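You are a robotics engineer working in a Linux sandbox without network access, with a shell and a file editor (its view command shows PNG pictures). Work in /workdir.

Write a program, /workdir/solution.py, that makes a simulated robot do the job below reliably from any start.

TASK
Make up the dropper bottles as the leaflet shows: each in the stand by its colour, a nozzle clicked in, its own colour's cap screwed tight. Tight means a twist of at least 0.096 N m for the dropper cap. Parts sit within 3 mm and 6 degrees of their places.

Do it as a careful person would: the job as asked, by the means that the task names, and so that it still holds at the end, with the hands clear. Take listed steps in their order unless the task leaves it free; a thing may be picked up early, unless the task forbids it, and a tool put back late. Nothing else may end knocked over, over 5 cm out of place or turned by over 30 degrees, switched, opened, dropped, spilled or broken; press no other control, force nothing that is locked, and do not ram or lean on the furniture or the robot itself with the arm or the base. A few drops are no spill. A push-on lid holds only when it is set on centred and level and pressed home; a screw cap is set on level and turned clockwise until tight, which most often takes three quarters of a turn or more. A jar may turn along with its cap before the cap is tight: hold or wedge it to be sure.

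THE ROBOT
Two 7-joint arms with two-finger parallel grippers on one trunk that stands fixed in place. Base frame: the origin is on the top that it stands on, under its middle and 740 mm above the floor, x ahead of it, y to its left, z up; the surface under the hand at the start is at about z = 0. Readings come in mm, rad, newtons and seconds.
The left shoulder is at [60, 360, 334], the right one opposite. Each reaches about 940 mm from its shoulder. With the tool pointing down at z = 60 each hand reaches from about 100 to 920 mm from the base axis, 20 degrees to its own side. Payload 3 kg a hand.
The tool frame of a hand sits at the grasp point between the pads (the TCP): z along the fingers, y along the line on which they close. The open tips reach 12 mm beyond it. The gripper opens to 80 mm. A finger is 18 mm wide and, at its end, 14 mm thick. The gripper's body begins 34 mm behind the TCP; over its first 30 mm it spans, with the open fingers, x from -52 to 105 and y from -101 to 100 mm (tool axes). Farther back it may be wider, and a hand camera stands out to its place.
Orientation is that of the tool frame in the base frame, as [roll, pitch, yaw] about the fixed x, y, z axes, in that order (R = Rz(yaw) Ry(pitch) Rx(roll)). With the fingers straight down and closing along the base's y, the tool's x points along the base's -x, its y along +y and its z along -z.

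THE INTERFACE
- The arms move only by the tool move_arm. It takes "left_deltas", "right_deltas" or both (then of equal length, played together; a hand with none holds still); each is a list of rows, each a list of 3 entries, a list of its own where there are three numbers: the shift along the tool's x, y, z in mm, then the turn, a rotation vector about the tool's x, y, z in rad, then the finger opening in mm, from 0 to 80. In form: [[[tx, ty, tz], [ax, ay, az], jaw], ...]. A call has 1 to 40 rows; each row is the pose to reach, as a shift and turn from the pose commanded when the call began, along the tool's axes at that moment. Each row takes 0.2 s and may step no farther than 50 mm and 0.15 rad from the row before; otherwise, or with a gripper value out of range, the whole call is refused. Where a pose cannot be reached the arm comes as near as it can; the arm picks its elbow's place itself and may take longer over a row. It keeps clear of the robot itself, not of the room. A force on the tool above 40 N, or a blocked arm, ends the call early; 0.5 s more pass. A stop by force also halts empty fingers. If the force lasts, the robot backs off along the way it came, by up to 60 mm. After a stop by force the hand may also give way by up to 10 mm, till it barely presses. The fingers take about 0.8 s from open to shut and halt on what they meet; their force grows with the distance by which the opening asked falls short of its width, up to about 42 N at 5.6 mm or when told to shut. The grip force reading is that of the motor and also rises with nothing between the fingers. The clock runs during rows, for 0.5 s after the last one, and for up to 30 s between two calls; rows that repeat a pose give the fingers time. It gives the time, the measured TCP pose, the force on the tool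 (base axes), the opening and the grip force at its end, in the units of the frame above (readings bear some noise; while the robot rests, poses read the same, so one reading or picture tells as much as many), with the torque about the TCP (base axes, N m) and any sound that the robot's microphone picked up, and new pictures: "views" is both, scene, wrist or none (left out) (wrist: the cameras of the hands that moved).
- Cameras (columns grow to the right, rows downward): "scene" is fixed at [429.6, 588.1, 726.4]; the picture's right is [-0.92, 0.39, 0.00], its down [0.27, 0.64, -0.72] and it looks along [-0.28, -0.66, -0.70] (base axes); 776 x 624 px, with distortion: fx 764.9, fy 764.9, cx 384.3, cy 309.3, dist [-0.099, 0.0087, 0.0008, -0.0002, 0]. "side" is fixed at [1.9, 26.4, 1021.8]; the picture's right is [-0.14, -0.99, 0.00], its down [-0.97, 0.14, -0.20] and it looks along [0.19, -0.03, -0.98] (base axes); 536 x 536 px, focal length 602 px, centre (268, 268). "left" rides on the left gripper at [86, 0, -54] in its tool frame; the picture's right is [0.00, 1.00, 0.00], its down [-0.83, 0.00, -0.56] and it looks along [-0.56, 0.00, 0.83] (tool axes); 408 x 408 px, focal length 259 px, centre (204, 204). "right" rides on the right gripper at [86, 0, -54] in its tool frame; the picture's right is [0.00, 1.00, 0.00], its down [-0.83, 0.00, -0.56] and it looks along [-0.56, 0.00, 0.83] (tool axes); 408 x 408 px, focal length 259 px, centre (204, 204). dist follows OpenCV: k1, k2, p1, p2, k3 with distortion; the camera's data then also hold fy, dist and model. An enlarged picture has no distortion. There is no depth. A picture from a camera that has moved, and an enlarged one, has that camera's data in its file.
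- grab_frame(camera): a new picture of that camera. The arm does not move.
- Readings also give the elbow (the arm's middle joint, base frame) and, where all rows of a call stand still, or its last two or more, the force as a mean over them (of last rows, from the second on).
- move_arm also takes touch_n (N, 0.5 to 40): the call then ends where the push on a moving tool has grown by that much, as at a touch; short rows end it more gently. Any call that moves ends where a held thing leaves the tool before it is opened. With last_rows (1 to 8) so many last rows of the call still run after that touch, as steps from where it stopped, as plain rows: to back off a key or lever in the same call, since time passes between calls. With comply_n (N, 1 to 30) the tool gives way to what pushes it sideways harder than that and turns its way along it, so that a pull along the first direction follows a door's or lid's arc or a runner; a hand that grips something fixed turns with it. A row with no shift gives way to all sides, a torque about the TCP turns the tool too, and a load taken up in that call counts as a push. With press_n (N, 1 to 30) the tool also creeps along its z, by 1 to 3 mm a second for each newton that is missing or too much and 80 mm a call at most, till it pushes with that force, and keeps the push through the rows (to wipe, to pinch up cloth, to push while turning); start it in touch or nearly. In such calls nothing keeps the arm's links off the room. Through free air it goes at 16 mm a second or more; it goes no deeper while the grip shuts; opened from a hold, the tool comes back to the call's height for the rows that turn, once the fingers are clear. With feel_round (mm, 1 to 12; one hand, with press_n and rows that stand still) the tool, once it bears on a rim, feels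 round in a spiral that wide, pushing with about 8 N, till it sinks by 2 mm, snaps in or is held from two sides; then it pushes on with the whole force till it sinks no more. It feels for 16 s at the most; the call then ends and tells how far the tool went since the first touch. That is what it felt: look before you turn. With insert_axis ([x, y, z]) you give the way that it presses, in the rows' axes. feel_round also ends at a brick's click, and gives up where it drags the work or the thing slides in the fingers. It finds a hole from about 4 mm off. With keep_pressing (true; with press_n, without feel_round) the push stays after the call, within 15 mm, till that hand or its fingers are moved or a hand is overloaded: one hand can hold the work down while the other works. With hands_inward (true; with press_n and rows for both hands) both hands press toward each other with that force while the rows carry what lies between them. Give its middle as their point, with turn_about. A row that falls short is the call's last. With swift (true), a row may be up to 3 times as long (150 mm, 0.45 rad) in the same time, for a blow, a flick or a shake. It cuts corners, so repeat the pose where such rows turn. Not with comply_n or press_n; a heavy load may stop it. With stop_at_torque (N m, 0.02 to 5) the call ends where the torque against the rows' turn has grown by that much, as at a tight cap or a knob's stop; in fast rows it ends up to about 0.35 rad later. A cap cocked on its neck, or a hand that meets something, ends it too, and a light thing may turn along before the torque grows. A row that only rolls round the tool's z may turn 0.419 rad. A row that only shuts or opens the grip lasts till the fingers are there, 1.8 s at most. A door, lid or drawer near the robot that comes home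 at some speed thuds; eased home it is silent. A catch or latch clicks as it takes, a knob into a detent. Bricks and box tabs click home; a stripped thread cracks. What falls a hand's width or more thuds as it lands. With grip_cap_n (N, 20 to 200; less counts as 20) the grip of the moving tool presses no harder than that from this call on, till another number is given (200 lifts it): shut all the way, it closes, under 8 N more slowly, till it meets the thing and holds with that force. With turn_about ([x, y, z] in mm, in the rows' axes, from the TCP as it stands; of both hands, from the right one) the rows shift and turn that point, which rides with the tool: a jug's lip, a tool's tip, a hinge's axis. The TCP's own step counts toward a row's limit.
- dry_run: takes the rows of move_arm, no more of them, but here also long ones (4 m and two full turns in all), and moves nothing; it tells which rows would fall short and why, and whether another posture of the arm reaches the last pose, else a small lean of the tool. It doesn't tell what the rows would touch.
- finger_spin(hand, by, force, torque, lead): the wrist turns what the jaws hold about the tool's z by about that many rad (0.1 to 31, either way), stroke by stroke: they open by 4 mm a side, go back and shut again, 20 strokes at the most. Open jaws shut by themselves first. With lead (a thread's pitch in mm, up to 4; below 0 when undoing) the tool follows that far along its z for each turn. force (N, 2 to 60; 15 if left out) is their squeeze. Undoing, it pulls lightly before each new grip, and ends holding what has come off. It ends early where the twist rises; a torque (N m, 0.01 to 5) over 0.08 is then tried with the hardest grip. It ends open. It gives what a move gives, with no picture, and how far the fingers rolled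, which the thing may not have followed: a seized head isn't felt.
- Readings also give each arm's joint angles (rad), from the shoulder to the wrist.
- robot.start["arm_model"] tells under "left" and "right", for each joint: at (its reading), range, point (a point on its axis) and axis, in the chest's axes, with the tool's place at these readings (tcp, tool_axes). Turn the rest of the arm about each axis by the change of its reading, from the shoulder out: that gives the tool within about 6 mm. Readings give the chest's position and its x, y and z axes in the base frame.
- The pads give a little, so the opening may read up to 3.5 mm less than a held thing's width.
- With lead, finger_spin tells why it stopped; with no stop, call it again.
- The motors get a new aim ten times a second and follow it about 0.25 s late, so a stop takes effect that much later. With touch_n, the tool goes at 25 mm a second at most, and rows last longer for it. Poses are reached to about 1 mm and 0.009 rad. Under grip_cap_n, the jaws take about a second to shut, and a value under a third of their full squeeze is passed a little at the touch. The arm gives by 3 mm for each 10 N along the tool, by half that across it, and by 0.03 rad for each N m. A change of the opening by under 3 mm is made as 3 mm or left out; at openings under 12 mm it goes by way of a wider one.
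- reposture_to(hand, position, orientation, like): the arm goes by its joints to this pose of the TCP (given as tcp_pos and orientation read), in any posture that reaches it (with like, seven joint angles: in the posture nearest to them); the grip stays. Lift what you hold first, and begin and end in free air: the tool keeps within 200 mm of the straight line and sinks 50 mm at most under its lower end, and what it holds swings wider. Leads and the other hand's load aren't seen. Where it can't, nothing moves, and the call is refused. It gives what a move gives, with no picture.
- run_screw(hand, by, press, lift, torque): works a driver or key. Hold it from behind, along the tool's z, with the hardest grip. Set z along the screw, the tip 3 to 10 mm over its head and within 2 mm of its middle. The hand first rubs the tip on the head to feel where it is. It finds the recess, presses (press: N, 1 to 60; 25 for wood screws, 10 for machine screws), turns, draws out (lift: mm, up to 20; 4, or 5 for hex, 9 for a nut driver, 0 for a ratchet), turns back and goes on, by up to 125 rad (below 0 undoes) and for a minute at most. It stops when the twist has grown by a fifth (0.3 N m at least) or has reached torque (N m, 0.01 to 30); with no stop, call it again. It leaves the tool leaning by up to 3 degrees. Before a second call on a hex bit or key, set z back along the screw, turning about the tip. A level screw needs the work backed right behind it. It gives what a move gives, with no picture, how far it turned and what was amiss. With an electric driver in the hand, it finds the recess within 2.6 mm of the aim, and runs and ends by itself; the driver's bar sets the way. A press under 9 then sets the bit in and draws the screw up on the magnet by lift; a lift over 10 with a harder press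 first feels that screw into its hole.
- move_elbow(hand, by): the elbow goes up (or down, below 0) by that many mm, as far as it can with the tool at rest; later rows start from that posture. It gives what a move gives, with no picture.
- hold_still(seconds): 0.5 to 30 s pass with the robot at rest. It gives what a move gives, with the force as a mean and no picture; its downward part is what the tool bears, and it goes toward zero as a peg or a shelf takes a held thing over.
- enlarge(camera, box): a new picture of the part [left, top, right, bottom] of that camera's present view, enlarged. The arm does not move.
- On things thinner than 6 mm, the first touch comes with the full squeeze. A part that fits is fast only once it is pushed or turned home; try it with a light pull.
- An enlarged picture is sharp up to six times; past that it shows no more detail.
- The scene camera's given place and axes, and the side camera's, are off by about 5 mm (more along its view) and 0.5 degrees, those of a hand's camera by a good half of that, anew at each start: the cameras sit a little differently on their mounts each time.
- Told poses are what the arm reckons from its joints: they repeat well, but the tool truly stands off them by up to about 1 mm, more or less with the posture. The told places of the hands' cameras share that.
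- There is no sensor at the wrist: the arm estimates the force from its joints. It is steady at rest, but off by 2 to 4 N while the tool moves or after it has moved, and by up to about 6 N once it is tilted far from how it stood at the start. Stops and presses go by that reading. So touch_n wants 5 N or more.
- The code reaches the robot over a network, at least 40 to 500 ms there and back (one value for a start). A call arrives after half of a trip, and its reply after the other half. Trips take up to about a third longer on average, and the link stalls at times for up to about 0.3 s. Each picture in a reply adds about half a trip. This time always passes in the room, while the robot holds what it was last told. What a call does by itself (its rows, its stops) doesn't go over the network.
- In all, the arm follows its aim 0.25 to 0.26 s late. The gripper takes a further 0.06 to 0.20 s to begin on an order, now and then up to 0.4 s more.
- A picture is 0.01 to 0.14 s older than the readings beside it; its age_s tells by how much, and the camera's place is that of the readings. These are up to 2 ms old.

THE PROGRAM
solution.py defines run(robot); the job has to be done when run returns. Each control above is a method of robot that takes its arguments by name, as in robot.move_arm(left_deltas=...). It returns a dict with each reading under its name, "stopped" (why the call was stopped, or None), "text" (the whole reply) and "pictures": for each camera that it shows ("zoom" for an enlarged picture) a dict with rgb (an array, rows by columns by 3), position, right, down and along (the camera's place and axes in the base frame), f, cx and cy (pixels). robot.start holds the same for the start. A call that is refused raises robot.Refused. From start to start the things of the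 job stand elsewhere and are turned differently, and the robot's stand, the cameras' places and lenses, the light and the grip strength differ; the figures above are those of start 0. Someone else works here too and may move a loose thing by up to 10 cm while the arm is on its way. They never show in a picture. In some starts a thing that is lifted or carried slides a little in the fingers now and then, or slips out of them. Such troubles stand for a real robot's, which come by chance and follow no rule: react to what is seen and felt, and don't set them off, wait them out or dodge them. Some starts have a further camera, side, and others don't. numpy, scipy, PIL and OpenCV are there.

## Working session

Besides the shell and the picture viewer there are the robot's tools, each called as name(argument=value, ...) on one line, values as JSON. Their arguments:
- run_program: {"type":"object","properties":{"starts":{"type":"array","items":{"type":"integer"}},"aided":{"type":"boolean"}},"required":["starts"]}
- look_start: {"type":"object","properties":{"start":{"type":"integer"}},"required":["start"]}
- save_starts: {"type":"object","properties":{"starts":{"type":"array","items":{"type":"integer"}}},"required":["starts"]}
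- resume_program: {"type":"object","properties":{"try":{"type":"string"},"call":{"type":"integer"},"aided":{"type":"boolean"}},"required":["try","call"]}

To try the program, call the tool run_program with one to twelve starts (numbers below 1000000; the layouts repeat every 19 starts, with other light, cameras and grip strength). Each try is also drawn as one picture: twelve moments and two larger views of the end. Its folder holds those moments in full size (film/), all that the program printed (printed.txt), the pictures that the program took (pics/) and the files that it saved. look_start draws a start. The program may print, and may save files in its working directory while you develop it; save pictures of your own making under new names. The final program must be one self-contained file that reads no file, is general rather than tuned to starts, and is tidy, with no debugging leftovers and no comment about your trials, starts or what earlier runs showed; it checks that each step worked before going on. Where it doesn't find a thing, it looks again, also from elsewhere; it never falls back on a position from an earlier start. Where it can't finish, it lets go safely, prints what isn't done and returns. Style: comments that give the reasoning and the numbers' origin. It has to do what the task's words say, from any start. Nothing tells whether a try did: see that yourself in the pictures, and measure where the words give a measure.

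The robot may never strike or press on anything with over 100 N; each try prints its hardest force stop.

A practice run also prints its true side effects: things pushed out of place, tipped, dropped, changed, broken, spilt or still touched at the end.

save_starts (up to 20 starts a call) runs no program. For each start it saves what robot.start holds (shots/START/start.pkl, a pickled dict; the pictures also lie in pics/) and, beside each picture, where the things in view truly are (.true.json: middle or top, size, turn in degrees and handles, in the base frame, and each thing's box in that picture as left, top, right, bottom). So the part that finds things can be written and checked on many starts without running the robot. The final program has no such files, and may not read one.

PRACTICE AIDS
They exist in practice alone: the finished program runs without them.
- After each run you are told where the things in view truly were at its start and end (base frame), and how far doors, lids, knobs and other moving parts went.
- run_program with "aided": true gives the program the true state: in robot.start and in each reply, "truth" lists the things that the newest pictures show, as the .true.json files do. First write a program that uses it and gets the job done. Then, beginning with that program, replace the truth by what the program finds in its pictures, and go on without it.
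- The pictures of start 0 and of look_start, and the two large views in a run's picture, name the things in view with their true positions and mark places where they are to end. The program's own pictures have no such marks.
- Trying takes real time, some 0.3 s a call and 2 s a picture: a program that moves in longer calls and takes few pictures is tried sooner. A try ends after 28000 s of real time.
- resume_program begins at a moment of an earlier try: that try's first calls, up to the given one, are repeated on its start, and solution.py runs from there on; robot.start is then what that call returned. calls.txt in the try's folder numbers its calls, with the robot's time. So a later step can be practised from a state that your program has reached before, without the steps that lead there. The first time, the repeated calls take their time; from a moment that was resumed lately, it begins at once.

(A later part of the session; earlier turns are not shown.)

```bash
cd /workdir && sed -n 330,680p src/p7_job.py
```

```text
        self.measure_fixtures(arm, part)
        for back in (STANDOFF, 45, 16):
            arm.move(goal @ shift(z=-back), 20, touch_n=TOUCH)
            views.append(arm.look(part.middle, part.shape.radius + 5 + back / 10))
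            self.measure_resting(part, views)
            alike = [option for option in grasps(part, [grasp.use])
                     if abs(option.opening - arm.jaw) < 1.5 and turned_by(part.place @ option.hold, goal) < 0.15]
            ways = ways_to_take(arm, part, alike, self.table.blocks(part) + self.idle(arm))
            if not ways:
                raise Changed(f'the {part} cannot be taken as planned')
            grasp = min(ways, key=first).grasp
            goal = part.place @ grasp.hold
        arm.settle(goal @ shift(z=-10), touch_n=TOUCH)
        arm.settle(goal, touch_n=TOUCH)
        self.failures.pop()
        self.close(arm, part, grasp.width if grasp.use in DIRECT else None)
        self.table.parts.remove(part)
        arm.load, arm.exit = (as_set_down(part, grasp), grasp.hold), shift(z=LIFT) @ goal
        arm.withdraw()
        arm.rest()
        self.failures.pop()

    def close(self, arm, part, width):
        """Grip a part. The pads give, so the opening reads up to 3.5 mm less than its width."""
        opening = arm.jaw
        arm.grip(0, GRIP)
        if arm.opening < 4 or (width and not width - 3.5 < arm.opening < width + 1.5):
            arm.grip(opening)
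            raise Trouble(f'the {arm.name} hand did not get hold of the {part}')

    def release(self, arm):
        arm.load = None
        arm.grip(arm.opening + 10)

    def lower(self, arm, goal):
        """Lower the load until it touches, to 3 mm under the goal if the fingers can. Gives the height left."""
        depth = np.clip(placed([goal], finger_points(arm.opening))[..., 2].min() - SKIM, 0, 3)
        stride = max(2.5, (arm.tool[2, 3] - goal[2, 3]) / 30)       # slowly, since a stop comes a quarter second late
        stopped = arm.play(arm.line(shift(z=-depth) @ goal, stride), touch_n=8)['stopped']
        arm.rest()
        if not stopped and arm.tool[2, 3] > goal[2, 3] + 6:     # more than it gives without feeling a touch
            raise Changed(f'the {arm.name} arm does not get down')
        if not stopped:     # take the push out, or the hand would sink once it opens
            arm.play([shift(z=max(arm.tool[2, 3] - goal[2, 3] + depth, 0)) @ arm.tool])
        return arm.tool[2, 3] - goal[2, 3]

    def is_handy(self, part, table):
        """Whether a part can be put in with ease from where it rests, or be set upright if it is a lying bottle."""
        if part.kind == 'bottle' and part.axis[2] < 0.9:
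            return any(way.cost < 8 for way in self.ways(part, ['fit'], table))
        plan = self.direct(part, table)
        return plan and plan[0] < (9 if part.kind == 'bottle' else 6)

    def good_places(self, arm, load, opening, others, needed):
        """Handy places for a load, each with the posture over it.

        They are clear of the other loose parts, and of the blocks that mark room needed for something else.
        """
        part, hold = load
        later = self.table.filled(part.kind)
        later.parts = others
        places = ways_to_put(arm, part, hold, opening, later.blocks() + self.idle(arm) + list(needed))
        for place, joints in itertools.islice(places, 48):
            if self.is_handy(part.at(place).laid_flat() if part.leans else part.at(place), later):
                yield place, joints

    def relocate(self, part, needed=()):
        """Move a part to a good place. False if there is no way to."""
        others = [other for other in self.table.parts if other is not part]
        for uses in (['fit'], ['move']) if part.kind == 'bottle' else [ANY]:    # a bottle is best set upright at once
            ways = self.ways(part, uses, self.table)
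            # Ways of nearly the same cost are nearly alike, so each arm's first, ninth and seventeenth are tried.
            chosen = [way for arm in self.arms for way in [way for way in ways if way.arm is arm][:17:8]]
            for way in sorted(chosen, key=first):
                load = as_set_down(part, way.grasp), way.grasp.hold
                if any(self.good_places(way.arm, load, way.grasp.opening, others, needed)):
                    self.take(part, way)
                    self.put_down(way.arm, needed)
                    return True
        return False

    def put_down(self, arm, needed=()):
        """Set the load down, and look where it has come to rest."""
        part, hold = arm.load
        self.park(self.other(arm))
        good = self.good_places(arm, arm.load, arm.opening + 12, self.table.parts, needed)
        free = ways_to_put(arm, part, hold, arm.opening + 12, self.table.blocks() + self.idle(arm))
        for place, joints in itertools.chain(itertools.islice(good, 12), itertools.islice(free, 24)):
            with contextlib.suppress(Changed):      # no way leads there
                self.travel(arm, joints)
                left = self.lower(arm, place @ hold)
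                break
        else:       # it is set down on whatever is under it, and is not to be taken in the same way again
            place = shift(z=-arm.held.lowest) @ arm.held.place
            self.failures += [place @ hold] * 2
            left = self.lower(arm, place @ hold)
        place = shift(z=max(left, 0)) @ place
        self.release(arm)
        arm.exit = arm.tool @ shift(z=-STANDOFF)
        arm.withdraw()
        part = part.at(place)
        self.table.parts.append(part)
        self.measure_resting(part, [arm.look(part.middle, part.shape.radius + 30)], 25)

    def hand_over(self, giver, colour):
        """The other hand takes the load by its top, again with three looks on the way in. Gives that hand."""
        taker, part = self.other(giver), giver.load[0]
        near = giver.tool[:3, 3], self.table.seat(part.kind, colour)[:3, 3]
        giving, taking, hold = meeting(giver, taker, near, self.table.blocks())
        width, views = TOP_GRASP[part.kind][1], []
        self.travel(giver, giving)
        taker.grip(width + 12)
        self.travel(taker, taking)
        taker.exit = taker.tool
        for back in (STANDOFF, 45, 16):
            taker.move(giver.held.place @ hold @ shift(z=-back), 20, touch_n=TOUCH)
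            views.append(taker.look(giver.held.middle, part.shape.radius + 5 + back / 10))
            giver.load = part, inverse(self.measure_held(giver, views)) @ giver.tool
        taker.settle(giver.held.place @ hold @ shift(z=-10), touch_n=TOUCH)
        taker.settle(giver.held.place @ hold, touch_n=TOUCH)
        self.close(taker, part, width)
        taker.load = giver.held.set_upright(), hold
        self.release(giver)
        for arm in (taker, giver):
            arm.exit = arm.tool @ shift(z=-60)
        taker.withdraw()
        giver.withdraw()
        self.park(giver)
        return taker

    # ------------------------------------------------------------ putting parts in

    def put_in(self, arm, colour):
        part, planned = arm.load
        kind = part.kind
        self.pending.add(colour)
        cost, spin, joints = self.seating(arm, kind, planned, colour)
        if not np.isfinite(cost):
            raise Trouble(f'the {arm.name} arm cannot bring the {part} to its seat')
        self.travel(arm, joints)
        for _ in range(3):
            seat = self.measure_seat(arm, kind, colour)
            arm.load = part, self.check_hold(arm, planned)
            goal = seat @ spin @ arm.load[1]
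            arm.exit = shift(z=HOVER[kind]) @ goal
            arm.settle(shift(z=ENTRY[kind]) @ goal, touch_n=TOUCH)
            if kind == 'nozzle':    # pressed askew, it would be forced out of the fingers
                self.check_hold(arm, planned)
                entered = self.press(arm)
            else:                   # a cap comes to rest on its thread, 8 mm over its seat
                entered = self.insert(arm, shift(z=8 * (kind == 'cap')) @ goal)
            if entered:
                self.release(arm)
                self.finish(arm, kind, colour, seat)
                return
            arm.withdraw()
        raise Trouble(f'the {part} does not go in')

    def insert(self, arm, goal):
        """Lower a bottle or a cap, on past the push by which the lead-in centres it. False if it has not entered.

        A cap has 0.6 mm of play round the nozzle's flange, which is about what the arm errs by. If it stays there,
        5 mm high, it is lifted and tried a little aside; dragged across, it would only tip the bottle.
        """
        for angle in np.arange(6) * 0.8 * np.pi:
            left, aim = np.inf, shift(*0.9 * heading(angle) * (angle > 0)) @ goal
            arm.move(shift(z=arm.tool[2, 3] - goal[2, 3] + 3 * (angle > 0)) @ aim)
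            for _ in range(4):
                before, left = left, self.lower(arm, aim)
                if left < 3.5:
                    return True
                if left > before - 1:
                    break
        return False

    def press(self, arm):
        """Push a nozzle down in steps of 2 mm, with the fingertips on its flange. False if it has not entered.

        It snaps in from 3 mm over its seat. On the neck's rim it stays a plug's length high, 7 mm, and does not sink
        as the push grows; in the lead-in it has begun to sink by 23 N. The arm tells height to 2 mm.
        """
        idle, arm.sounds, touched = arm.force[2], '', -np.inf
        for _ in range(30):
            stopped = arm.play([shift(z=-2) @ arm.tool])['stopped']
            arm.rest()
            push, height = arm.force[2] - idle, arm.tool[2, 3] - TIP - FLANGE_HEIGHT - MOUTH
            touched = max(touched, height) if push > TOUCH else touched
            home = 'snap' in arm.sounds or height < 1
            entered = home or height < np.clip(touched - 1.5, 5, 6.5)
            if stopped or push > (20 if home else 45 if entered else 23):
                break
        arm.play([shift(z=GIVE * max(push, 0)) @ arm.tool])
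        if entered and not home and height > 2.5:
            self.release(arm)
            raise Trouble('the nozzle does not click in')
        return entered

    def screw(self, arm, colour, seat):
        """Screw a cap on, stroke by stroke. Gives its pose once it is tight, all the way down and clear of the pads."""
        blocks = self.table.blocks(colour) + self.idle(arm)
        tight, peels, turned, lowest = False, 0, 0., np.inf
        for _ in range(30):
            arm.grip(CAP_CLEAR)
            place = self.look_at_cap(arm, colour)
            if place is None:
                if peels == 6:
                    raise Trouble(f'the {colour} cap does not stand free between the fingers')
                tight, peels = False, peels + 1
                self.peel(arm, peels, blocks)
                continue
            height = place[2, 3] - seat[2, 3]
            if tight and height < 1.2:
                return place
            if height < lowest - 0.8:
                turned, lowest = 0., height
            elif turned > 4 * np.pi:    # a thread takes within one turn
                break
            back = free_roll(arm, blocks)[0]
            across = (arm.tool @ turn(-Z * back))[:3, 0]
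            arm.roll(-back)
            arm.settle(aimed(place[:3, 3] + Z * TOP_GRASP['cap'][0], -Z, across), touch_n=TOUCH)
            self.close(arm, 'cap', 2 * CAP_RADIUS)
            span = free_roll(arm, blocks)[1]
            # The height is good to half a mm, which is 1 rad of the thread.
            tight, turned = self.twist(arm, span, 2 * np.pi * height / THREAD_PITCH - 1), turned + span
        arm.grip(CAP_CLEAR)
        raise Trouble(f'the {colour} cap does not go down on its thread')

    def twist(self, arm, span, free):
        """Turn the cap by span at most, slowly after the free angle. True if the twist stops it twice at one angle.

        The square pocket keeps the bottle from turning; pressing down keeps the stand from turning.
        A stop takes effect a quarter of a second late, and a single one may be a jerk of the joints.
        """
        start, centre, stop, done, firm, tight = arm.joints[6], arm.tool[:2, 3], -1., 0., False, False
        for _ in range(16):
            stride, end = (0.2, min(free, span)) if done < min(free, span) - 0.2 else (0.03, span)
            count = min(int((end - done) / stride), 37)
            if count < 1:
                break
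            if stride < 0.2 and not firm and done > free - 0.2:
                arm.grip(0, FIRM_GRIP)
                firm = True
            rolls = np.r_[0, 0, 0, np.arange(1, count + 1) * stride]
            stopped = arm.step([turn(Z * roll) for roll in rolls], stop_at_torque=TWIST,
                               press_n=16 if firm else 8)['stopped']
            before, done = done, arm.chain.sense * (arm.joints[6] - start)
            if stopped and 'torque grew' in stopped:
                tight, stop = done - stop < 0.12, done
                if tight:
                    break
            elif stopped or done - before < rolls[-1] / 2:
                break
        # Take the push out, and set the bottle upright again: the hand gives way a little at each stop.
        arm.play([shift(*centre - arm.tool[:2, 3], GIVE * max(arm.force[2], 0)) @ arm.tool])
        return tight

    def peel(self, arm, attempt, blocks):
        """Free a pad on which the cap has caught: press the bottle into its pocket and shear sideways.

        The bottle tips by 7 mm before it bears on the pocket; the rest of the way builds up 15 to 25 N.
        A quarter turn of the open fingers then sets it upright again.
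        """
        tool, slide = arm.tool, (17 if attempt < 3 else 21) * (-1) ** attempt
        way = np.vstack([np.linspace(start, end, count + 1)[1:] for start, end, count in (
            ((0, 0, 0), (0, 0, 8), 3), ((0, 0, 8), (slide, 0, 8), 10), ((slide, 0, 8), (0, 0, 0), 5))])
        if arm.step([shift(*point) for point in way])['stopped']:
            arm.move(tool, 4)
        back = min(free_roll(arm, blocks)[0], np.pi / 2)
        arm.roll(-back)
        arm.roll(back)

    def finish(self, arm, kind, colour, seat):
        """With the open hand round a part on its seat: finish the step, draw back and see that the part is home."""
        if kind == 'cap':
            seat = shift(*self.screw(arm, colour, seat)[:2, 3] - seat[:2, 3]) @ seat
        arm.withdraw()
        place = self.look_at_seat(arm, kind, colour, seat, 1.5 if kind == 'bottle' else 0.7, 4)
        # The hand has felt it go home. The look, which tells height to 4 mm only, is for whether it has stayed there.
        if place is None or place[2, 3] - seat[2, 3] > 5.5:
            raise Trouble(f'the {colour} {kind} is not home')
        self.table.stage[colour] += 1
        self.pending.remove(colour)

    def resume(self, colour):
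        """After trouble, a part that is not on the table may be on its seat: look, and finish it there."""
        kind = STEPS[self.table.stage[colour]]
        tint = None if kind == 'nozzle' else colour
        if (kind, tint) not in self.table.missing():
            self.pending.remove(colour)
            return
        hold, (_, width), seat = top_hold(kind), TOP_GRASP[kind], self.table.seat(kind, colour)
        cost, spin, joints, arm = min(((*self.seating(arm, kind, hold, colour), arm) for arm in self.arms), key=first)
        if not np.isfinite(cost):
            raise Trouble(f'neither arm reaches the seat of the {colour} {kind}')
        arm.grip(width + 14)
        self.travel(arm, joints)
        place = self.look_at_seat(arm, kind, colour, seat, 2, 16, kind != 'bottle')
        if place is not None and angle_between(place[:3, 2], Z) > 0.12:     # cocked: it has to come off again
            self.table.parts.append(Thing(kind, place, tint, leans=True))
        elif place is not None:
            seat, arm.exit = shift(*place[:2, 3] - seat[:2, 3]) @ seat, arm.tool
            if kind != 'bottle':
                arm.settle(shift(z=place[2, 3] - seat[2, 3]) @ seat @ spin @ hold, touch_n=TOUCH)
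            if kind == 'nozzle':
                self.close(arm, kind, width)
                entered = self.press(arm)
                self.release(arm)
                if not entered:
                    raise Trouble(f'the nozzle on the {colour} bottle does not go in')
            self.finish(arm, kind, colour, seat)
        self.park(arm)

    def work(self):
        self.clear()
        self.survey()
        changes = 0
        for _ in range(24):     # nine parts, some of them moved first
            if not self.table.wanted():
                return
            try:
                self.advance()
            except Changed as change:
                changes += 1
                if changes > 4:
                    raise
                print(f'{change}; planning anew')
                self.clear()
        raise Trouble('the work does not get on')


def run(robot):
    """Work until all is done, or until eight attempts in a row have not got one part further."""
    job = Job(robot)
    setbacks = Trouble, robot.Refused, ValueError, cv2.error    # the last two: a picture with nothing to fit to
    attempts = Counter()        # by the number of parts that are left
    while job.table.wanted() and attempts[len(job.table.wanted())] < 8:
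        attempts[len(job.table.wanted())] += 1
        try:
            job.work()
        except setbacks as setback:
            print(f'{setback}; looking again')
    for _ in range(3):
        try:
            job.clear()
            break
        except setbacks as setback:
            print(setback)
    left = [f'{colour} {kind}' for colour in COLOURS for kind in job.table.due(colour)]
    print('Not done: ' + ', '.join(left) if left else 'All three bottles are made up.')
```

```bash
cd /workdir && cat src/p5_find.py && cat src/p2_shapes.py
```

```text
# ---------------------------------------------------------------- finding things on the table

CELL = 3.       # side of a cell in the plan of the table
MATCH = 0.55    # the least score of a part: true ones reach 0.6 to 0.95, chance likenesses seldom 0.5
PLAN = np.stack(np.meshgrid(np.arange(0, 760, CELL), np.arange(-660, 661, CELL), [0.], indexing='ij'), -1)[:, :, 0]


def plans(views, colour, height):
    """Each view's likeness map laid on the plan at that height; masked where the view does not show it."""
    layers = []
    for view in views:
        pixels = view.project(PLAN + (0, 0, height))
        layers.append(np.ma.array(sample(cv2.blur(view.likeness(colour), (5, 5)), pixels), mask=~view.shows(pixels)))
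    return np.ma.stack(layers)


def oblong(plan, half, angles):
    """Where an oblong with these half sides stands out most from a rim round it: the contrast, and its pose."""
    reach = int(np.hypot(*half) / CELL) + 8
    cells = CELL * corners(*[np.arange(-reach, reach + 1)] * 2, [0]).reshape(2 * reach + 1, -1, 3)
    best = -1, None
    for angle in angles:
        distance = Block(turn(Z * angle), (*half, 1000)).distance(cells)
        inner, rim = (distance < -2) & (distance > -16), (distance > 3) & (distance < 15)
        scores = cv2.filter2D(plan.astype(np.float32), -1, inner / inner.sum() - rim / rim.sum())
        if scores.max() > best[0]:
            best = scores.max(), shift(*PLAN.reshape(-1, 3)[scores.argmax()]) @ turn(Z * angle)
    return best


def covered(blocks, margin):
    """The cells of the plan that lie under these blocks or within the margin of them."""
    cells = np.zeros(PLAN.shape[:2], bool)
    for block in blocks:
        cells |= block.distance(PLAN + (0, 0, block.place[2, 3])) < margin
    return cells


def peaks(plan, free, count):
    """The plan's clearest spots of a part's size among the free cells. Stripes of 57 mm or more are none."""
    plan = cv2.GaussianBlur(plan.astype(np.float32), (0, 0), 4 / CELL)
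    plan = plan - np.maximum(*(cv2.morphologyEx(plan, cv2.MORPH_OPEN, np.ones(line)) for line in ((1, 25), (25, 1))))
    tops = (plan == cv2.dilate(plan, np.ones((9, 9)))) & (plan > 0.12) & free
    return PLAN[tops][np.argsort(-plan[tops])[:count]]


class Clutter:
    """Whatever else is not bare table, as columns as high as the storage box (159 mm); used like a block."""
    HEIGHT = 165.

    def __init__(self, views, known, edge):
        """known: the cells of things that are accounted for. edge: the x beyond which only the wall counts.

        Patches under 57 mm wide are left out: they are parts.
        """
        lid = plans(views, 'blue', self.HEIGHT - 15).min(0)
        unseen = np.ma.getmaskarray(lid) & (PLAN[..., 0] > 400)
        cells = ((plans(views, 'any', 0).min(0).filled(1) > 0.4) & ~known | unseen).astype(np.uint8)
        cells = cv2.morphologyEx(cells, cv2.MORPH_OPEN, cv2.getStructuringElement(cv2.MORPH_ELLIPSE, (19, 19)))
        # The table shows through the box's walls, so the box counts by the outline of its lid, glare and all.
        lid = cv2.dilate((lid.filled(0) > 0.2).astype(np.uint8), np.ones((5, 5)))
        for patch in cv2.findContours(lid, cv2.RETR_EXTERNAL, cv2.CHAIN_APPROX_SIMPLE)[0]:
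            if cv2.contourArea(cv2.convexHull(patch)) > (80 / CELL) ** 2:
                cv2.fillConvexPoly(cells, cv2.convexHull(patch), 1)
        cells[PLAN[..., 0] > edge] = 0
        self.distances = CELL * cv2.distanceTransform(1 - cells, cv2.DIST_L2, 5)

    def distance(self, points):
        cells = np.round((points[..., :2] - PLAN[0, 0, :2]) / CELL).astype(int).clip(0, np.array(PLAN.shape[:2]) - 1)
        return np.hypot(self.distances[cells[..., 0], cells[..., 1]], np.maximum(points[..., 2] - self.HEIGHT, 0))


def find_leaflet(views):
    """The leaflet, from the strip of table that it hides. It faces the robot; the blue lid is no part of it."""
    plan = (plans(views, 'any', 0) - plans(views, 'blue', 0)).min(0).filled(0) * (np.abs(PLAN[..., 1]) < 540)
    contrast, place = oblong(plan, (100, LEAFLET_HALF), np.radians(np.arange(-24, 25, 1.5)))
    if contrast < 0.3:
        raise Trouble('the leaflet is not to be seen')
    place, _ = fit(views, LEAFLET, place @ shift(-100), reach=12)
    return Thing('leaflet', fit(views, LEAFLET, place, reach=4)[0])


def tints(views, points):
    """For each colour, how much of it the views show at these points."""
    shown = [(view, view.project(points)[view.shows(view.project(points))]) for view in views]
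    return np.array([np.concatenate([[0]] + [sample(view.likeness(colour), pixels) for view, pixels in shown
                                             if len(pixels)]).mean() for colour in COLOURS])


def find_stand(views, free, known=None):
    """The stand, and the colours of its dots along its x. Its oblong fits two ways round; the dots tell which."""
    plan = (plans(views, 'any', STAND_HEIGHT) - plans(views, 'wood', STAND_HEIGHT)).min(0).filled(0) * free
    contrast, place = oblong(plan, STAND_HALF, np.radians(np.arange(0, 180, 3)))
    ways = []
    for way in (place, place @ turn(Z * np.pi)):
        way, _ = fit(views, STAND, way, reach=6)
        dots = np.array([tints(views, carry(way, ring(4, STAND_HEIGHT) + (k * PITCH, DOT_Y, 0))) for k in (-1, 0, 1)])
        ways += [(dots[range(3), [COLOURS.index(colour) for colour in order]].min(), order, way)
                 for order in ([known] if known else itertools.permutations(COLOURS))]
    tint, order, place = max(ways, key=first)
    if contrast < 0.4 or tint < 0.15:
        raise Trouble('the stand with its three dots is not to be seen')
    return Thing('stand', fit(views, STAND, place)[0]), order


def find_holder(views, free):
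    contrast, place = oblong(plans(views, 'wood', HOLDER_HEIGHT).mean(0).filled(0) * free, HOLDER_HALF,
                             np.radians(np.arange(0, 180, 4)))
    return Thing('holder', fit(views, HOLDER, place, reach=5)[0]) if contrast > 0.4 else None


def attitudes(kind, spot, things, fallen):
    """The ways in which a part may rest near a spot: lists of poses, each with whether it leans.

    Small parts may lean on the stand or the holder; one that has fallen may lean on anything.
    """
    around, up = np.arange(24) * np.pi / 12, np.pi / 2
    gaps = [(thing.blocks()[0].distance(np.r_[spot[:2], 8]), thing) for thing in things if thing.kind not in STEPS]
    levels = [round(2 * thing.middle[2]) for gap, thing in gaps if gap < 0] + [0] * all(gap > -12 for gap, _ in gaps)
    ways = []
    for level in levels:
        turns = {'bottle': ((around[:6], up), (around, 0)), 'cap': ((around[:12], 0), ([0], up)),
                 'nozzle': ((around, NOZZLE_RISE), ([0], up))}[kind]
        ways += [([resting(kind, spot, level, azimuth, rise) for azimuth in azimuths], False)
                 for azimuths, rise in turns]
    if kind == 'nozzle' and HOLDER_HEIGHT in levels:
        ways[1] = [resting(kind, spot, HOLDER_HEIGHT - PLUG_LENGTH, 0, up)], False      # its plug in a hole
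    if kind == 'bottle' and STAND_HEIGHT in levels:
        ways.append(([resting(kind, spot, POCKET_FLOOR, azimuth, up) for azimuth in around[:6]], False))
    if fallen or any(-12 < gap < SHAPES[kind].radius for gap, _ in gaps):
        rises = (-0.5, -0.2, 0.2, 0.5, 1.1) if kind == 'bottle' else (-0.7, 0.2, 0.6)
        ways += [([resting(kind, spot, level, azimuth, rise) for azimuth in around], True)
                 for rise in rises for level in (levels if fallen else [0])]
    return ways


def spread_of(thing):
    """How far a resting part may be off its guessed pose: x, y, z and the turns about them."""
    if thing.leans:
        return 30, 30, 5, 0.4, 0.4, 1
    return 30, 30, 0.3, 0.005, 0.005, float(thing.kind == 'bottle' or abs(thing.axis[2]) < 0.9)


def matches(view, thing, places, radius):
    """A part's best matches in the view, by area. A bottle's labels and neck are white, as may be what is behind."""
    maps = [view.likeness(thing.colour or ('bright' if thing.middle[2] > STAND_HEIGHT else 'white'))]
    if thing.kind == 'bottle':
        maps.append(np.maximum(maps[0], view.likeness('white')))
    return max((sweep(view, likeness, thing.shape, places, radius) for likeness in maps), key=lambda found: found[0][0])


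def seen_in(views, thing, blocks):
    """The views that show most of a part, those that look most steeply on it first."""
    points = thing.points[::13]
    good = [view for view in views if (view.shows(view.project(points)) & ~view.hidden(points, blocks)).mean() > 0.7]
    return sorted(good, key=lambda view: -unit(view.eye - thing.middle)[2])


def score(views, thing, blocks):
    """From 0 to 1, the mean of how well a part's area and its outline match the views."""
    area = np.mean([matches(view, thing, [thing.place], 0)[0][0] for view in views])
    return (area + support(views, thing.shape, thing.place, blocks)) / 2


def refit(views, thing, blocks):
    """A resting part fitted anew. One that was taken to lean, but has the slant of one that lies, is laid flat.

    One view tells height poorly, and there is nothing lower than the holder, 16 mm, on which it could lie.
    """
    place, _ = fit(views, thing.shape, thing.place, spread_of(thing), 4, blocks)
    thing = Thing(thing.kind, place, thing.colour, thing.leans)
    flat = thing.laid_flat()
    if thing.leans and angle_between(flat.axis, thing.axis) < 0.12 and abs(flat.middle[2] - thing.middle[2]) < 12:
        return refit(views, flat, blocks)
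    return thing


def identify(views, kind, colour, spot, things, radius=14, fallen=False):
    """The best score of such a part near the spot, and the part. Leaning is rare, so it has to match better."""
    blocks = blocks_of(things)
    best = 0, None
    for places, leans in attitudes(kind, spot, things, fallen):
        if leans and best[0] > 0.8:
            break
        guess = Thing(kind, places[0], colour, leans)
        shown = seen_in(views, guess, blocks if not leans else ())[:3]
        for match, place in matches(shown[0], guess, places, radius)[:2] if shown else ():
            if match > 0.3:
                thing = refit(shown, Thing(kind, place, colour, leans), blocks)
                upright = thing.axis[2] > 0.99      # only so can it be within another thing: in a hole or a pocket
                if upright or clearance(thing.points[None], blocks)[0] > -3:
                    best = max(best, (score(shown, thing, blocks) - 0.04 * thing.leans, thing), key=first)
    return best


def right_way_round(views, cap):
    """A cap's pose with its z toward the closed end: inside its rim the open end is darker by a fifth or more."""
    votes = 0
    for view, end in itertools.product(views, (-1, 1)):
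        rim, bore = (view.project(carry(cap.place, ring(radius, end * CAP_HALF))) for radius in (11, 4))
        facing = end * cap.axis @ unit(view.eye - cap.middle - end * CAP_HALF * cap.axis)
        if facing > 0.15 and view.shows(rim).all():
            rim, bore = (np.log(np.median(sample(view.rgb, pixels).max(1)) + 8.) for pixels in (rim, bore))
            votes -= end * facing ** 2 * np.clip(rim - bore - 0.2, -0.2, 0.2)
    return cap.place @ turn(Y * np.pi) if votes < 0 else cap.place


def find_parts(views, free, things, wanted, level=0, fallen=False):
    """The loose parts on a level: for each (kind, colour) in wanted the best match that overlaps no other part."""
    found, known = [], [thing for thing in things if thing.kind in STEPS]
    solid = plans(views, 'any', level + 14).min(0).filled(0)
    for colour in COLOURS:
        for spot in peaks(solid * plans(views, colour, level + 14).mean(0).filled(0), free, 4):
            found += [identify(views, kind, colour, spot, things, fallen=fallen) for kind in ('bottle', 'cap')
                      if (kind, colour) in wanted]
    if ('nozzle', None) in wanted:
        layers = [plans(views, 'bright' if level else 'white', level + height) for height in (8, 22)]
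        white = np.max([layer.mean(0).filled(0) for layer in layers], 0)
        free = free & ~covered(blocks_of(known + [thing for match, thing in found if match > MATCH]), 4)
        found += [identify(views, 'nozzle', None, spot, things, fallen=fallen) for spot in peaks(white, free, 12)]
    parts, wanted = [], list(wanted)
    for match, thing in sorted(found, key=first, reverse=True):
        if (match > MATCH and (thing.kind, thing.colour) in wanted
                and all(block.distance(thing.middle) > 3 for block in blocks_of(known + parts))):
            wanted.remove((thing.kind, thing.colour))
            if thing.kind == 'cap':
                thing.place = right_way_round(views, thing)
            parts.append(thing)
    return parts


# Height of each part's origin over the table when it is in place. A tight cap's rim is 12.8 mm under the mouth.
MOUTH = POCKET_FLOOR + BOTTLE_HEIGHT
SEAT_HEIGHT = {'bottle': POCKET_FLOOR, 'nozzle': MOUTH, 'cap': MOUTH - 12.8 + CAP_HALF}
# The robot's mast, which leans back; the bracket that juts out under it; the feet of the mast and of both arms.
MAST, BRACKET = post(shift(z=100) @ turn(-0.15 * Y), 24, 0, 1000), Block(shift(-20, 0, 86), (96, 31, 19))
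FEET = [post(shift(), 54, 0, 75)] + [Block(shift(20, y), (85, 98, 25), 30) for y in (360, -360)]


class Table:
    """What is where, and how many of the steps each colour has had."""

    def __init__(self):
        self.leaflet = self.clutter = self.stand = self.holder = self.dots = self.free = None
        self.parts, self.bumps = [], []
        self.stage = dict.fromkeys(COLOURS, 0)

    @property
    def fixtures(self):
        return [thing for thing in (self.stand, self.holder) if thing]

    def seat(self, kind, colour):
        return self.stand.place @ shift((self.dots.index(colour) - 1) * PITCH, POCKET_Y, SEAT_HEIGHT[kind])

    def things(self, *but):
        """All things on the table, but for these and for those in the pockets of these colours."""
        fitted = [Thing(kind, self.seat(kind, colour), colour) for colour in COLOURS if colour not in but
                  for kind in STEPS[:self.stage[colour]]]
        return [thing for thing in self.fixtures + fitted + self.parts if thing not in but]

    def blocks(self, *but):
        """All that a hand must miss, with the wall.

        The leaflet stands 205 mm or more from the table's far edge, and the wall 25 mm behind that; 5 mm are spare.
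        Until the leaflet is found, the wall counts from as near as it can be.
        """
        seen = [self.clutter] + blocks_of([self.leaflet] + self.things(*but)) if self.leaflet else []
        wall = self.leaflet.place[0, 3] + 225 if self.leaflet else 620
        return [MAST, BRACKET] + FEET + self.bumps + seen + [Block(shift(wall + 500), (500, 2000, 2000))]

    def filled(self, kind):
        """The table as it will be when all parts of that kind are in place, without the loose parts."""
        table = copy.copy(self)
        table.parts, table.stage = [], {colour: max(done, STEPS.index(kind) + 1) for colour, done in self.stage.items()}
        return table

    def takers(self, part):
        """The colours that still need this part."""
        return [colour for colour in COLOURS if part.colour in (colour, None) and part.kind in self.due(colour)]

    def due(self, colour):
        """The steps that this colour has not had yet."""
        return STEPS[self.stage[colour]:]

    def wanted(self):
        return [(kind, None if kind == 'nozzle' else colour) for colour in COLOURS for kind in self.due(colour)]

    def missing(self):
        """The parts that are still needed, but have not been found."""
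        return list(Counter(self.wanted()) - Counter((part.kind, part.colour) for part in self.parts))

    def read(self, views):
        """Take everything anew from views of the whole table."""
        leaflet = find_leaflet(views)
        behind = covered([Block(leaflet.place @ shift(200), (200, LEAFLET_HALF, 1))], 8)
        robot = covered(FEET + BASES, 4)
        free = ~behind & ~robot & (PLAN[..., 0] < leaflet.place[0, 3] + 200)
        self.stand, self.dots = find_stand(views, free, self.dots)
        self.holder = find_holder(views, free)
        known = behind | robot | covered([BRACKET], 4) | covered(blocks_of(self.fixtures), 8)
        self.leaflet, self.clutter = leaflet, Clutter(views, known, leaflet.place[0, 3] + 180)
        self.free = free & (self.clutter.distances > 9) & ~covered(self.stand.blocks(), 2)
        before, self.parts = self.parts, []
        self.parts = find_parts(views, self.free, self.things(), self.wanted())
        for k, part in enumerate(self.parts):   # what has not moved keeps its pose, which may come from a closer look
            for old in before:
                along = part.axis @ old.axis
                if (str(old) == str(part) and np.linalg.norm(old.middle - part.middle) < 2.5
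                        and (abs(along) if part.kind == 'cap' else along) > 0.99):
                    self.parts[k] = old

    def search(self, views):
        """Look for missing parts where they may have fallen: on the stand, or leaning on other things."""
        for level, free in ((STAND_HEIGHT, covered(self.stand.blocks(), 2)), (0, self.free)):
            self.parts += find_parts(views, free, self.things(), self.missing(), level, True)
# ---------------------------------------------------------------- the things of the job
# All sizes were measured by fitting outlines to enlarged pictures of the parts.

COLOURS = ('red', 'yellow', 'blue')
STEPS = ('bottle', 'nozzle', 'cap')     # the parts, in the leaflet's order

# Nozzle: origin in the flange's underside, z toward the tip.
PLUG_RADIUS, PLUG_LENGTH, FLANGE_RADIUS, FLANGE_HEIGHT, NOZZLE_RADIUS, NOZZLE_TIP = 5.85, 7., 8.35, 2., 6.05, 26.
NOZZLE_RISE = -0.27             # of its axis when it lies on flange and tip
# Cap: origin in the middle, z toward the closed end.
CAP_RADIUS, CAP_HALF, CAP_BORE = 13., 21.5, 9.
# Bottle: origin in the middle of its foot. Its wall is clear, so what shows is the paint within.
BOTTLE_HALF, PAINT_HALF, BOTTLE_HEIGHT, NECK_RADIUS = 17., 16.25, 77.9, 8.55
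# Stand: origin under its middle, x along the row of pockets, y from the dots to the pockets.
STAND_HALF, STAND_HEIGHT, PITCH, DOT_Y, POCKET_Y, POCKET_FLOOR = (105., 43.), 26., 64., -28., 9., 3.9
# Nozzle holder: origin under its middle, x along its three holes.
HOLDER_HALF, HOLDER_HEIGHT, HOLE_PITCH = (67.5, 25.), 16., 45.
# Leaflet: an A3 sheet that leans back; origin in the middle of its lower edge, x away from the robot.
LEAFLET_HALF, LEAFLET_LENGTH, LEAFLET_LEAN = 210., 297., 0.52


class Shape:
    """A solid as convex pieces. Marks are convex too, but lie on it in plain view."""

    def __init__(self, pieces, marks=()):
        self.pieces, self.marks = list(pieces), list(marks)
        points = np.vstack(self.pieces + self.marks)
        self.middle = (points.min(0) + points.max(0)) / 2
        self.radius = np.linalg.norm(points - self.middle, axis=1).max()


NOZZLE = Shape([lathe((PLUG_RADIUS - 1, -PLUG_LENGTH), (PLUG_RADIUS, 1.2 - PLUG_LENGTH), (PLUG_RADIUS, 0)),
                lathe((FLANGE_RADIUS, 0), (FLANGE_RADIUS, FLANGE_HEIGHT)),
                lathe((NOZZLE_RADIUS, FLANGE_HEIGHT), (NOZZLE_RADIUS, 11), (2.45, 17)),
                lathe((2.45, 17), (1.35, NOZZLE_TIP))])
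CAP = Shape([lathe((CAP_RADIUS - 0.5, -CAP_HALF), (CAP_RADIUS, 0.5 - CAP_HALF), (CAP_RADIUS, CAP_HALF - 1.6),
                   (CAP_RADIUS - 0.5, CAP_HALF - 0.5), (CAP_RADIUS - 1.6, CAP_HALF))])
NECK = Shape([lathe((8.8, 64.9), (8.8, 76))], [ring(6.9, BOTTLE_HEIGHT), ring(8, BOTTLE_HEIGHT)])     # thread and rim
BOTTLE = Shape([lathe((0.2, 0, PAINT_HALF - 3.3), (3.1, 3.3, PAINT_HALF), (3.1, 54.2, PAINT_HALF),
                      (0.7, 56.6, PAINT_HALF - 2.4)),
                lathe((15.8, 56.6), (NECK_RADIUS, 65.5))], [lathe((NECK_RADIUS, 65.5), (NECK_RADIUS, BOTTLE_HEIGHT))])
STAND = Shape([lathe((1, 0, STAND_HALF), (1, STAND_HEIGHT, STAND_HALF))],
              [ring(7.5, STAND_HEIGHT) + (k * PITCH, DOT_Y, 0) for k in (-1, 0, 1)])
HOLDER = Shape([lathe((0.5, 0, HOLDER_HALF), (0.5, HOLDER_HEIGHT, HOLDER_HALF))])
LEAFLET = Shape([carry(turn(Y * LEAFLET_LEAN), corners([-4], (-LEAFLET_HALF, LEAFLET_HALF), (0, LEAFLET_LENGTH)))])
SHAPES = {'nozzle': NOZZLE, 'cap': CAP, 'bottle': BOTTLE, 'stand': STAND, 'holder': HOLDER, 'leaflet': LEAFLET}


def resting(kind, spot, level, azimuth, rise):
    """A part's pose with its middle over the spot, its axis along that heading and its lowest point on the level."""
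    part = Thing(kind, turn(Z * azimuth) @ turn(Y * (np.pi / 2 - rise)))
    return shift(*spot[:2] - part.middle[:2], level - part.lowest) @ part.place


class Thing:
    """leans: it does not lie or stand in its plain way, so its height and slant have to be measured too."""

    def __init__(self, kind, place, colour=None, leans=False):
        self.kind, self.place, self.colour, self.leans, self.shape = kind, place, colour, leans, SHAPES[kind]

    def __str__(self):
        return f'{self.colour} {self.kind}' if self.colour else self.kind

    def at(self, place):
        return Thing(self.kind, place, self.colour)

    def set_upright(self):
        return self.at(shift(*self.middle[:2]))

    def laid_flat(self):
        return self.at(resting(self.kind, self.middle, 0, self.azimuth, NOZZLE_RISE if self.kind == 'nozzle' else 0))

    @property
    def middle(self):
        return carry(self.place, self.shape.middle)

    @property
    def axis(self):
        return self.place[:3, 2]

    @property
    def azimuth(self):
        return np.arctan2(self.axis[1], self.axis[0])

    @property
    def points(self):
        return carry(self.place, np.vstack(self.shape.pieces))

    @property
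    def lowest(self):
        wall = (BOTTLE_HALF - PAINT_HALF) * np.hypot(*self.axis[:2]) * (self.kind == 'bottle')
        return self.points[:, 2].min() - wall

    def blocks(self):
        place = self.place
        if self.kind == 'nozzle':
            return [post(place, NOZZLE_RADIUS, -PLUG_LENGTH, 14), post(place, FLANGE_RADIUS, 0, FLANGE_HEIGHT),
                    post(place, 3, 14, NOZZLE_TIP)]
        if self.kind == 'cap':
            return [post(place, CAP_RADIUS, -CAP_HALF, CAP_HALF)]
        if self.kind == 'bottle':
            return [Block(place @ shift(z=29), (BOTTLE_HALF, BOTTLE_HALF, 29), 4), post(place, 9, 58, BOTTLE_HEIGHT)]
        if self.kind == 'leaflet':      # the sheet, a little steeper to be safe, and its foot behind it
            return [Block(place @ turn(Y * (LEAFLET_LEAN - 0.03)) @ shift(55, 0, 150), (60, LEAFLET_HALF + 2, 155)),
                    Block(place @ shift(95), (100, LEAFLET_HALF + 2, 3))]
        half, height = (STAND_HALF, STAND_HEIGHT) if self.kind == 'stand' else (HOLDER_HALF, HOLDER_HEIGHT)
        return [Block(place @ shift(z=height / 2), (*half, height / 2))]


def blocks_of(things):
    return [block for thing in things for block in thing.blocks()]
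```

```bash
cd /workdir && cat src/p1_geom.py && cat t_mock.py && cat t_moved.py
```

```text
# ---------------------------------------------------------------- geometry

X, Y, Z = np.eye(3)


def unit(vector):
    return vector / np.linalg.norm(vector)


def shift(x=0., y=0., z=0.):
    place = np.eye(4)
    place[:3, 3] = x, y, z
    return place


def turn(vector):
    place = np.eye(4)
    place[:3, :3] = Rotation.from_rotvec(vector).as_matrix()
    return place


def aimed(position, z, x=None):
    """The pose at position with its z along z and its x as near to x as can be."""
    z = unit(np.asarray(z, float))
    x = np.asarray(x if x is not None else X if abs(z[0]) < 0.8 else Y, float)
    x = unit(x - z * (x @ z))
    place = shift(*position)
    place[:3, :3] = np.c_[x, np.cross(z, x), z]
    return place


def heading(angle, rise=0.):
    return np.array([np.cos(angle) * np.cos(rise), np.sin(angle) * np.cos(rise), np.sin(rise)])


def inverse(place):
    return np.linalg.inv(place)


def carry(place, points):
    return np.asarray(points, float) @ place[:3, :3].T + place[:3, 3]


def rotation_of(place):
    return Rotation.from_matrix(place[..., :3, :3]).as_rotvec()


def turned_by(one, other):
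    return np.arccos(np.clip(((one[:3, :3] * other[:3, :3]).sum() - 1) / 2, -1, 1))


def apart(one, other):
    """Distance and angle between two poses."""
    return np.linalg.norm(one[:3, 3] - other[:3, 3]), turned_by(one, other)


def angle_between(one, other):
    return np.arccos(np.clip(unit(one) @ unit(other), -1, 1))


def between(one, other, share):
    """The pose at that share of the straight way from one pose to the other."""
    step = inverse(one) @ other
    return one @ shift(*step[:3, 3] * share) @ turn(rotation_of(step) * share)


def ring(radius, z, half=None):
    """A circle round the z axis or, with half, an oblong with corners of that radius."""
    angles = (np.arange(48) + 0.5) * np.pi / 24
    flat = np.c_[np.cos(angles), np.sin(angles)]
    corner = 0 if half is None else np.sign(flat) * (np.asarray(half) - radius)
    return np.c_[radius * flat + corner, np.full(48, z)]


def lathe(*profile):
    return np.vstack([ring(*section) for section in profile])


def corners(xs, ys, zs):
    return np.array(list(itertools.product(xs, ys, zs)), float)


class Block:
    """A box that the hands must miss; round its upright edges fully and it is a cylinder."""

    def __init__(self, place, half, rounding=0.):
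        self.place, self.half, self.rounding = place, np.array(half, float), rounding

    def distance(self, points):
        out = np.abs((points - self.place[:3, 3]) @ self.place[:3, :3]) - self.half
        x, y = out[..., 0] + self.rounding, out[..., 1] + self.rounding
        side = np.hypot(np.maximum(x, 0), np.maximum(y, 0)) + np.minimum(np.maximum(x, y), 0) - self.rounding
        end = out[..., 2]
        return np.hypot(np.maximum(side, 0), np.maximum(end, 0)) + np.minimum(np.maximum(side, end), 0)


def post(place, radius, low, high):
    return Block(place @ shift(z=(low + high) / 2), (radius, radius, (high - low) / 2), radius)
from sv import *
import sys,core,traceback
class Fake:
    class Refused(Exception): pass
    def __init__(s,n):
        R=pickle.load(open(sorted(glob.glob(f'/workdir/runs/*_start{n}/readings.pkl'))[-1],'rb')); s.start=dict(R,pictures=None)
def setq(a,q):
    T=a.chain.forward(q[None])[0][0]; R=a.readings; n=a.name
    R[n+'_joint angles']=q.tolist(); R[n+'_tcp_pos']=T[:3,3].tolist(); R[n+'_orientation']=Rotation.from_matrix(T[:3,:3]).as_euler('xyz').tolist()
LOG=[]
def follow(a,poses,**k):
    for p in poses[::3]+[poses[-1]] if isinstance(poses,list) else list(poses[::3])+[poses[-1]]:
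        q,ok=a.chain.solve([p],a.joints)
        if not ok[0]: LOG.append('SHORT')
        setq(a,q[0])
Arm.follow=follow; Arm.repose=lambda a,q:(LOG.append(">"),setq(a,q[-1])); Arm.rest=lambda a:None; Arm.settle=lambda a,g,**k:a.move(g)
def grip(a,o,f=200): a.jaw=o; a.readings[a.name+'_grip_width']=o
Arm.grip=grip; Arm.look=lambda *a:None
Job.close=lambda s,a,p,w:a.grip(w or 15); Job.measure_fixtures=lambda *a:None
def mr(s,p,v,r=8):
    if r>8 and abs(p.axis[2])<.9: p.place=p.laid_flat().place
Job.measure_resting=mr
Job.measure_held=lambda s,h,v:h.held.place; Job.measure_seat=lambda s,a,k,c:s.table.seat(k,c); Job.look_at_seat=lambda s,a,k,c,seat,*r:seat
Job.check_hold=lambda s,a,p:p
Job.lower=lambda s,a,g:(a.move(g),0)[1]; Job.press=lambda s,a:True
def screw(s,a,c,seat): LOG.append(f'roll{sum(free_roll(a,s.table.blocks(c)+s.idle(a))):.1f}'); return seat
Job.screw=screw
_take=Job.take
def take(s,p,w): LOG.append(f'\n   {p}{p.middle[:2].round()} {w.arm.name[0]}:{w.grasp.use}/{w.grasp.width:.0f}/{w.cost:.1f}'); _take(s,p,w)
Job.take=take
_pd=Job.put_down
def pd(s,a,*r): _pd(s,a,*r); LOG.append(f'PUT{s.table.parts[-1].middle[:2].round()}')
Job.put_down=pd
_m=core.meeting
def m(g,t,n,b):
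    r=_m(g,t,n,b); LOG.append(f'meet{g.chain.forward(r[0][None])[0][0][:3,3].round()}'); return r
core.meeting=m
def sim(n,T):
    J=Job(Fake(n)); J.table=T; LOG.clear(); t0=time.time()
    for a in J.arms: setq(a,a.home)
    J.survey=lambda:None
    try: J.work(); J.clear(); res='ok'
    except Trouble as e: res=f'TROUBLE {e}'
    return res,time.time()-t0
if __name__=='__main__':
    for n in map(int,sys.argv[2:]):
        res,t=sim(n,pickle.load(open(f'v/world{n}.pkl','rb')))
        text=' '.join(LOG).replace('> ','>')
        print('==',n,res,round(t),text if sys.argv[1]=='v' else ''.join('\n'+l for l in text.split('\n') if 'PUT' in l or 'SHORT' in l or (res!='ok' and text.endswith(l))))
from t_mock import *
rng=np.random.default_rng(int(sys.argv[1])); out=[]
for n in map(int,sys.argv[2:]):
    T=pickle.load(open(f'v/world{n}.pkl','rb')); J=Job(Fake(n)); J.table=T
    for a in J.arms: setq(a,a.home)
    parts=list(T.parts); bare=copy.copy(T); bare.parts=[]
    for p in parts:
        for k in range(6):
            spot=p.middle+rng.uniform(40,100)*heading(rng.uniform(0,7)); az=rng.uniform(0,7)
            q=p.at(resting(p.kind,spot,0,az,{'bottle':np.pi/2,'cap':0,'nozzle':NOZZLE_RISE}[p.kind]))
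            if clearance(q.points[None],T.blocks(p)+BASES)[0]<3: continue
            t=bare if p.kind=='bottle' else bare.filled('bottle')
            ok=bool(J.ways(q,DIRECT,t)) or bool(J.ways(q,ANY,t)) or bool(J.ways(q,ANY,bare))
            out.append((n,p.kind,q.place,ok))
            if not ok: print(n,p,p.middle[:2].round(),'->',q.middle[:2].round(),'leaflet',T.leaflet.place[:2,3].round(),flush=True)
print('total',len(out),'bad',sum(not o[3] for o in out)); pickle.dump(out,open(f'/tmp/moved{sys.argv[1]}.pkl','wb'))
```

```bash
cd /workdir && ls dev runs | tail -60 && cat dev/guard.py 2>/dev/null; cat /tmp/d5.py; cat runs/049_start76/printed.txt | cut -c1-160 | head -40
```

```text
037_start13
037_start14
037_start15
037_start16
037_start17
038_start19
038_start22
038_start23
038_start24
038_start26
038_start27
038_start29
038_start30
038_start33
038_start34
038_start35
038_start37
039_start19
039_start22
039_start23
039_start26
039_start34
039_start37
040_start19
041_start38
041_start43
041_start49
041_start52
041_start54
041_start55
042_start39
042_start40
042_start44
042_start46
042_start47
042_start50
043_start41
043_start42
043_start45
043_start48
043_start51
043_start53
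045_start48
046_start42
046_start44
046_start48
047_start40
047_start44
048_start56
048_start57
048_start58
048_start59
048_start62
048_start67
049_start63
049_start65
049_start66
049_start68
049_start69
049_start76
def run(robot):
    import pickle, re
    np.set_printoptions(precision=2, suppress=True, linewidth=170)
    R = pickle.load(open('/workdir/runs/039_start19/readings.pkl', 'rb')); R.update(robot.hold_still(seconds=0.5))
    L, Rr = Arm(robot, 'left', R), Arm(robot, 'right', R)
    out = {'stop': L.joints}
    b, r = L.chain.balls(L.joints[None]); print('at stop: max x of balls', (b[0, :, 0] + r).round(), 'hand', placed([L.tool], HAND_POINTS)[..., 0].max())
    L.move(shift(-100, 0, 0) @ L.tool)
    L.repose(np.array([L.home]))
    L.grip(0)
    L.repose(L.chain.solve([pointing_down(480, 150, 450, -1.0)])[0])
    L.play(L.line(shift(220) @ L.tool, 8), touch_n=7); L.rest()
    print('wall touch', L.tool[:3, 3], placed([L.tool], finger_points(0))[..., 0].max(), L.force)
    L.move(shift(-150) @ L.tool)
    L.grip(38)
    rng = np.random.default_rng(0); data = []
    for yaw in (0, 1.2, -1.2, 2.4, -2.4):
        L.repose(L.chain.solve([pointing_down(350, -100, 380, 0) @ turn(Z * yaw)])[0])
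        L.repose(L.chain.solve([pointing_down(340, -200, 150, 0) @ turn(Z * yaw)], L.joints)[0]); L.rest()
        for k in range(90):
            a = rng.uniform(-0.2, 1.5)
            far = shift(60 + 290 * np.cos(a), -360 + 290 * np.sin(a), rng.uniform(10, 150))
            tilt = rng.normal(0, 0.25, 3) * (1, 1, 0) * (k % 2)
            far[:3, :3] = (turn(tilt) @ L.tool @ turn(Z * rng.uniform(-0.6, 0.6)))[:3, :3]
            poses = [far] + [shift(*-heading(a) * d) @ far for d in range(5, 200, 5)]
            steps = inverse(L.tool) @ np.array(poses)
            rows = [[s[:3, 3].tolist(), rotation_of(s).tolist(), 38.] for s in steps]
            try: t = robot.dry_run(left_deltas=rows)['text']
            except robot.Refused as e: t = str(e)
            if k < 1 and yaw == 0: print(t[:900])
            data.append((L.joints, Rr.joints, np.array(poses), t))
    out['data'] = data
    pickle.dump(out, open('guard.pkl', 'wb'))
from t_mock import *
import core
bad=[(n,k,pl) for n,k,pl,ok in pickle.load(open('/tmp/moved1.pkl','rb')) if not ok]
cases=[(n,pickle.load(open(f'v/world{n}.pkl','rb')),Thing(k,pl,'red' if k!='nozzle' else None)) for n,k,pl in bad]
T=pickle.load(open('/tmp/w57.pkl','rb')); cases.append((38,T,T.parts[0]))
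T=pickle.load(open('/tmp/w42.pkl','rb')); cases.append((42,T,[p for p in T.parts if str(p)=='yellow cap'][0]))
def pinch2(part,height,skew,lean,aside,tilt,half):
    tool=shift(*carry(part.place,(0,0,height)))@turn(Z*(part.azimuth+skew))
    tool=tool@shift(aside)@turn(Y*(np.pi+lean))@turn(X*tilt)
    tips=tool[2,3]+TIP*tool[2,2]-FINGER_HALF*abs(tool[2,0])-half*abs(tool[2,1])
    return inverse(part.place)@tool@shift(z=min((tips-SKIM)/abs(tool[2,2]),-4))
def make(allskew,tilts,asides):
    def mg(part):
        if part.kind=='bottle' and part.axis[2]>.9: return
        points=np.vstack([np.linspace(piece[:-48],piece[48:],12).reshape(-1,3)[::2] for piece in part.shape.pieces])
        skews=[s for s in np.arange(48)*np.pi/24 if allskew or part.kind=='nozzle' or abs(np.sin(2*s))<.52]
        height=FLANGE_HEIGHT if part.kind=='nozzle' else part.shape.middle[2]
        for skew,lean,aside,tilt in itertools.product(skews,(-.8,-.6,-.45,-.3,-.15,0,.15,.3,.45,.6,.8),asides if part.kind=='cap' else (-5,0,5),tilts):
            hold=pinch2(part,height,skew,lean,aside,tilt,33 if part.kind=='cap' else 29)
            x,y,_=carry(inverse(hold),points).T; y=y[np.abs(x)<FINGER_HALF+1.5]
            if len(y) and np.ptp(y)<60: yield 'move',hold@shift(y=y.min()+np.ptp(y)/2),np.ptp(y),abs(lean)+abs(tilt)*4
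    return mg
orig=core.moving_grasps; ob=Table.blocks
for n,T,q in cases:
    J=Job(Fake(n)); bare=copy.copy(T); bare.parts=[]; J.table=bare; row=[]
    for a in J.arms: setq(a,a.home)
    cells=(T.clutter.distances==0)&(PLAN[...,0]<T.leaflet.place[0,3]+185)
    C=copy.copy(T.clutter); C.distances=CELL*cv2.distanceTransform((~cells).astype(np.uint8),cv2.DIST_L2,5); bare.clutter=C
    def blocks(s,*but): return ob(s,*but)[:-1]+[Block(shift(s.leaflet.place[0,3]+725),(500,2000,2000))]
    Table.blocks=blocks
    for name,mg in (('wall',orig),('skew',make(1,[0],(-5,0,5))),('aside',make(0,[0],(-14,14))),('tilt',make(0,[-.25,.25],(-5,0,5))),('all',make(1,[-.25,.25],(-12,0,12)))):
        core.moving_grasps=mg; w=J.ways(q,ANY,bare); row.append(f'{name}:{round(w[0].cost,1) if w else "-"}')
        if w and name=='wall': break
    print(n,q,q.middle[:2].round(),'leaflet',T.leaflet.place[:2,3].round(),*row,flush=True)
the nozzle slipped out of the left hand; looking again
the yellow bottle has slid in the right hand; planning anew
the yellow bottle slipped out of the right hand; looking again
the yellow bottle slipped out of the right hand; looking again
the blue cap is no longer where it was; looking again
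the left arm fell short by 45 mm and 0.00 rad; planning anew
the blue cap cannot be taken as planned; planning anew
there is no way to take the blue cap; looking again
the blue cap cannot be taken as planned; planning anew
there is no way to take the blue cap; looking again
the left arm cannot get to its place; looking again
there is no way to take the blue cap; looking again
the blue cap cannot be taken as planned; planning anew
there is no way to take the blue cap; looking again
the left arm cannot get to its place; looking again
there is no way to take the blue cap; looking again
the blue cap cannot be taken as planned; planning anew
there is no way to take the blue cap; looking again
the blue cap cannot be taken as planned; planning anew
there is no way to take the blue cap; looking again
Not done: blue cap
```

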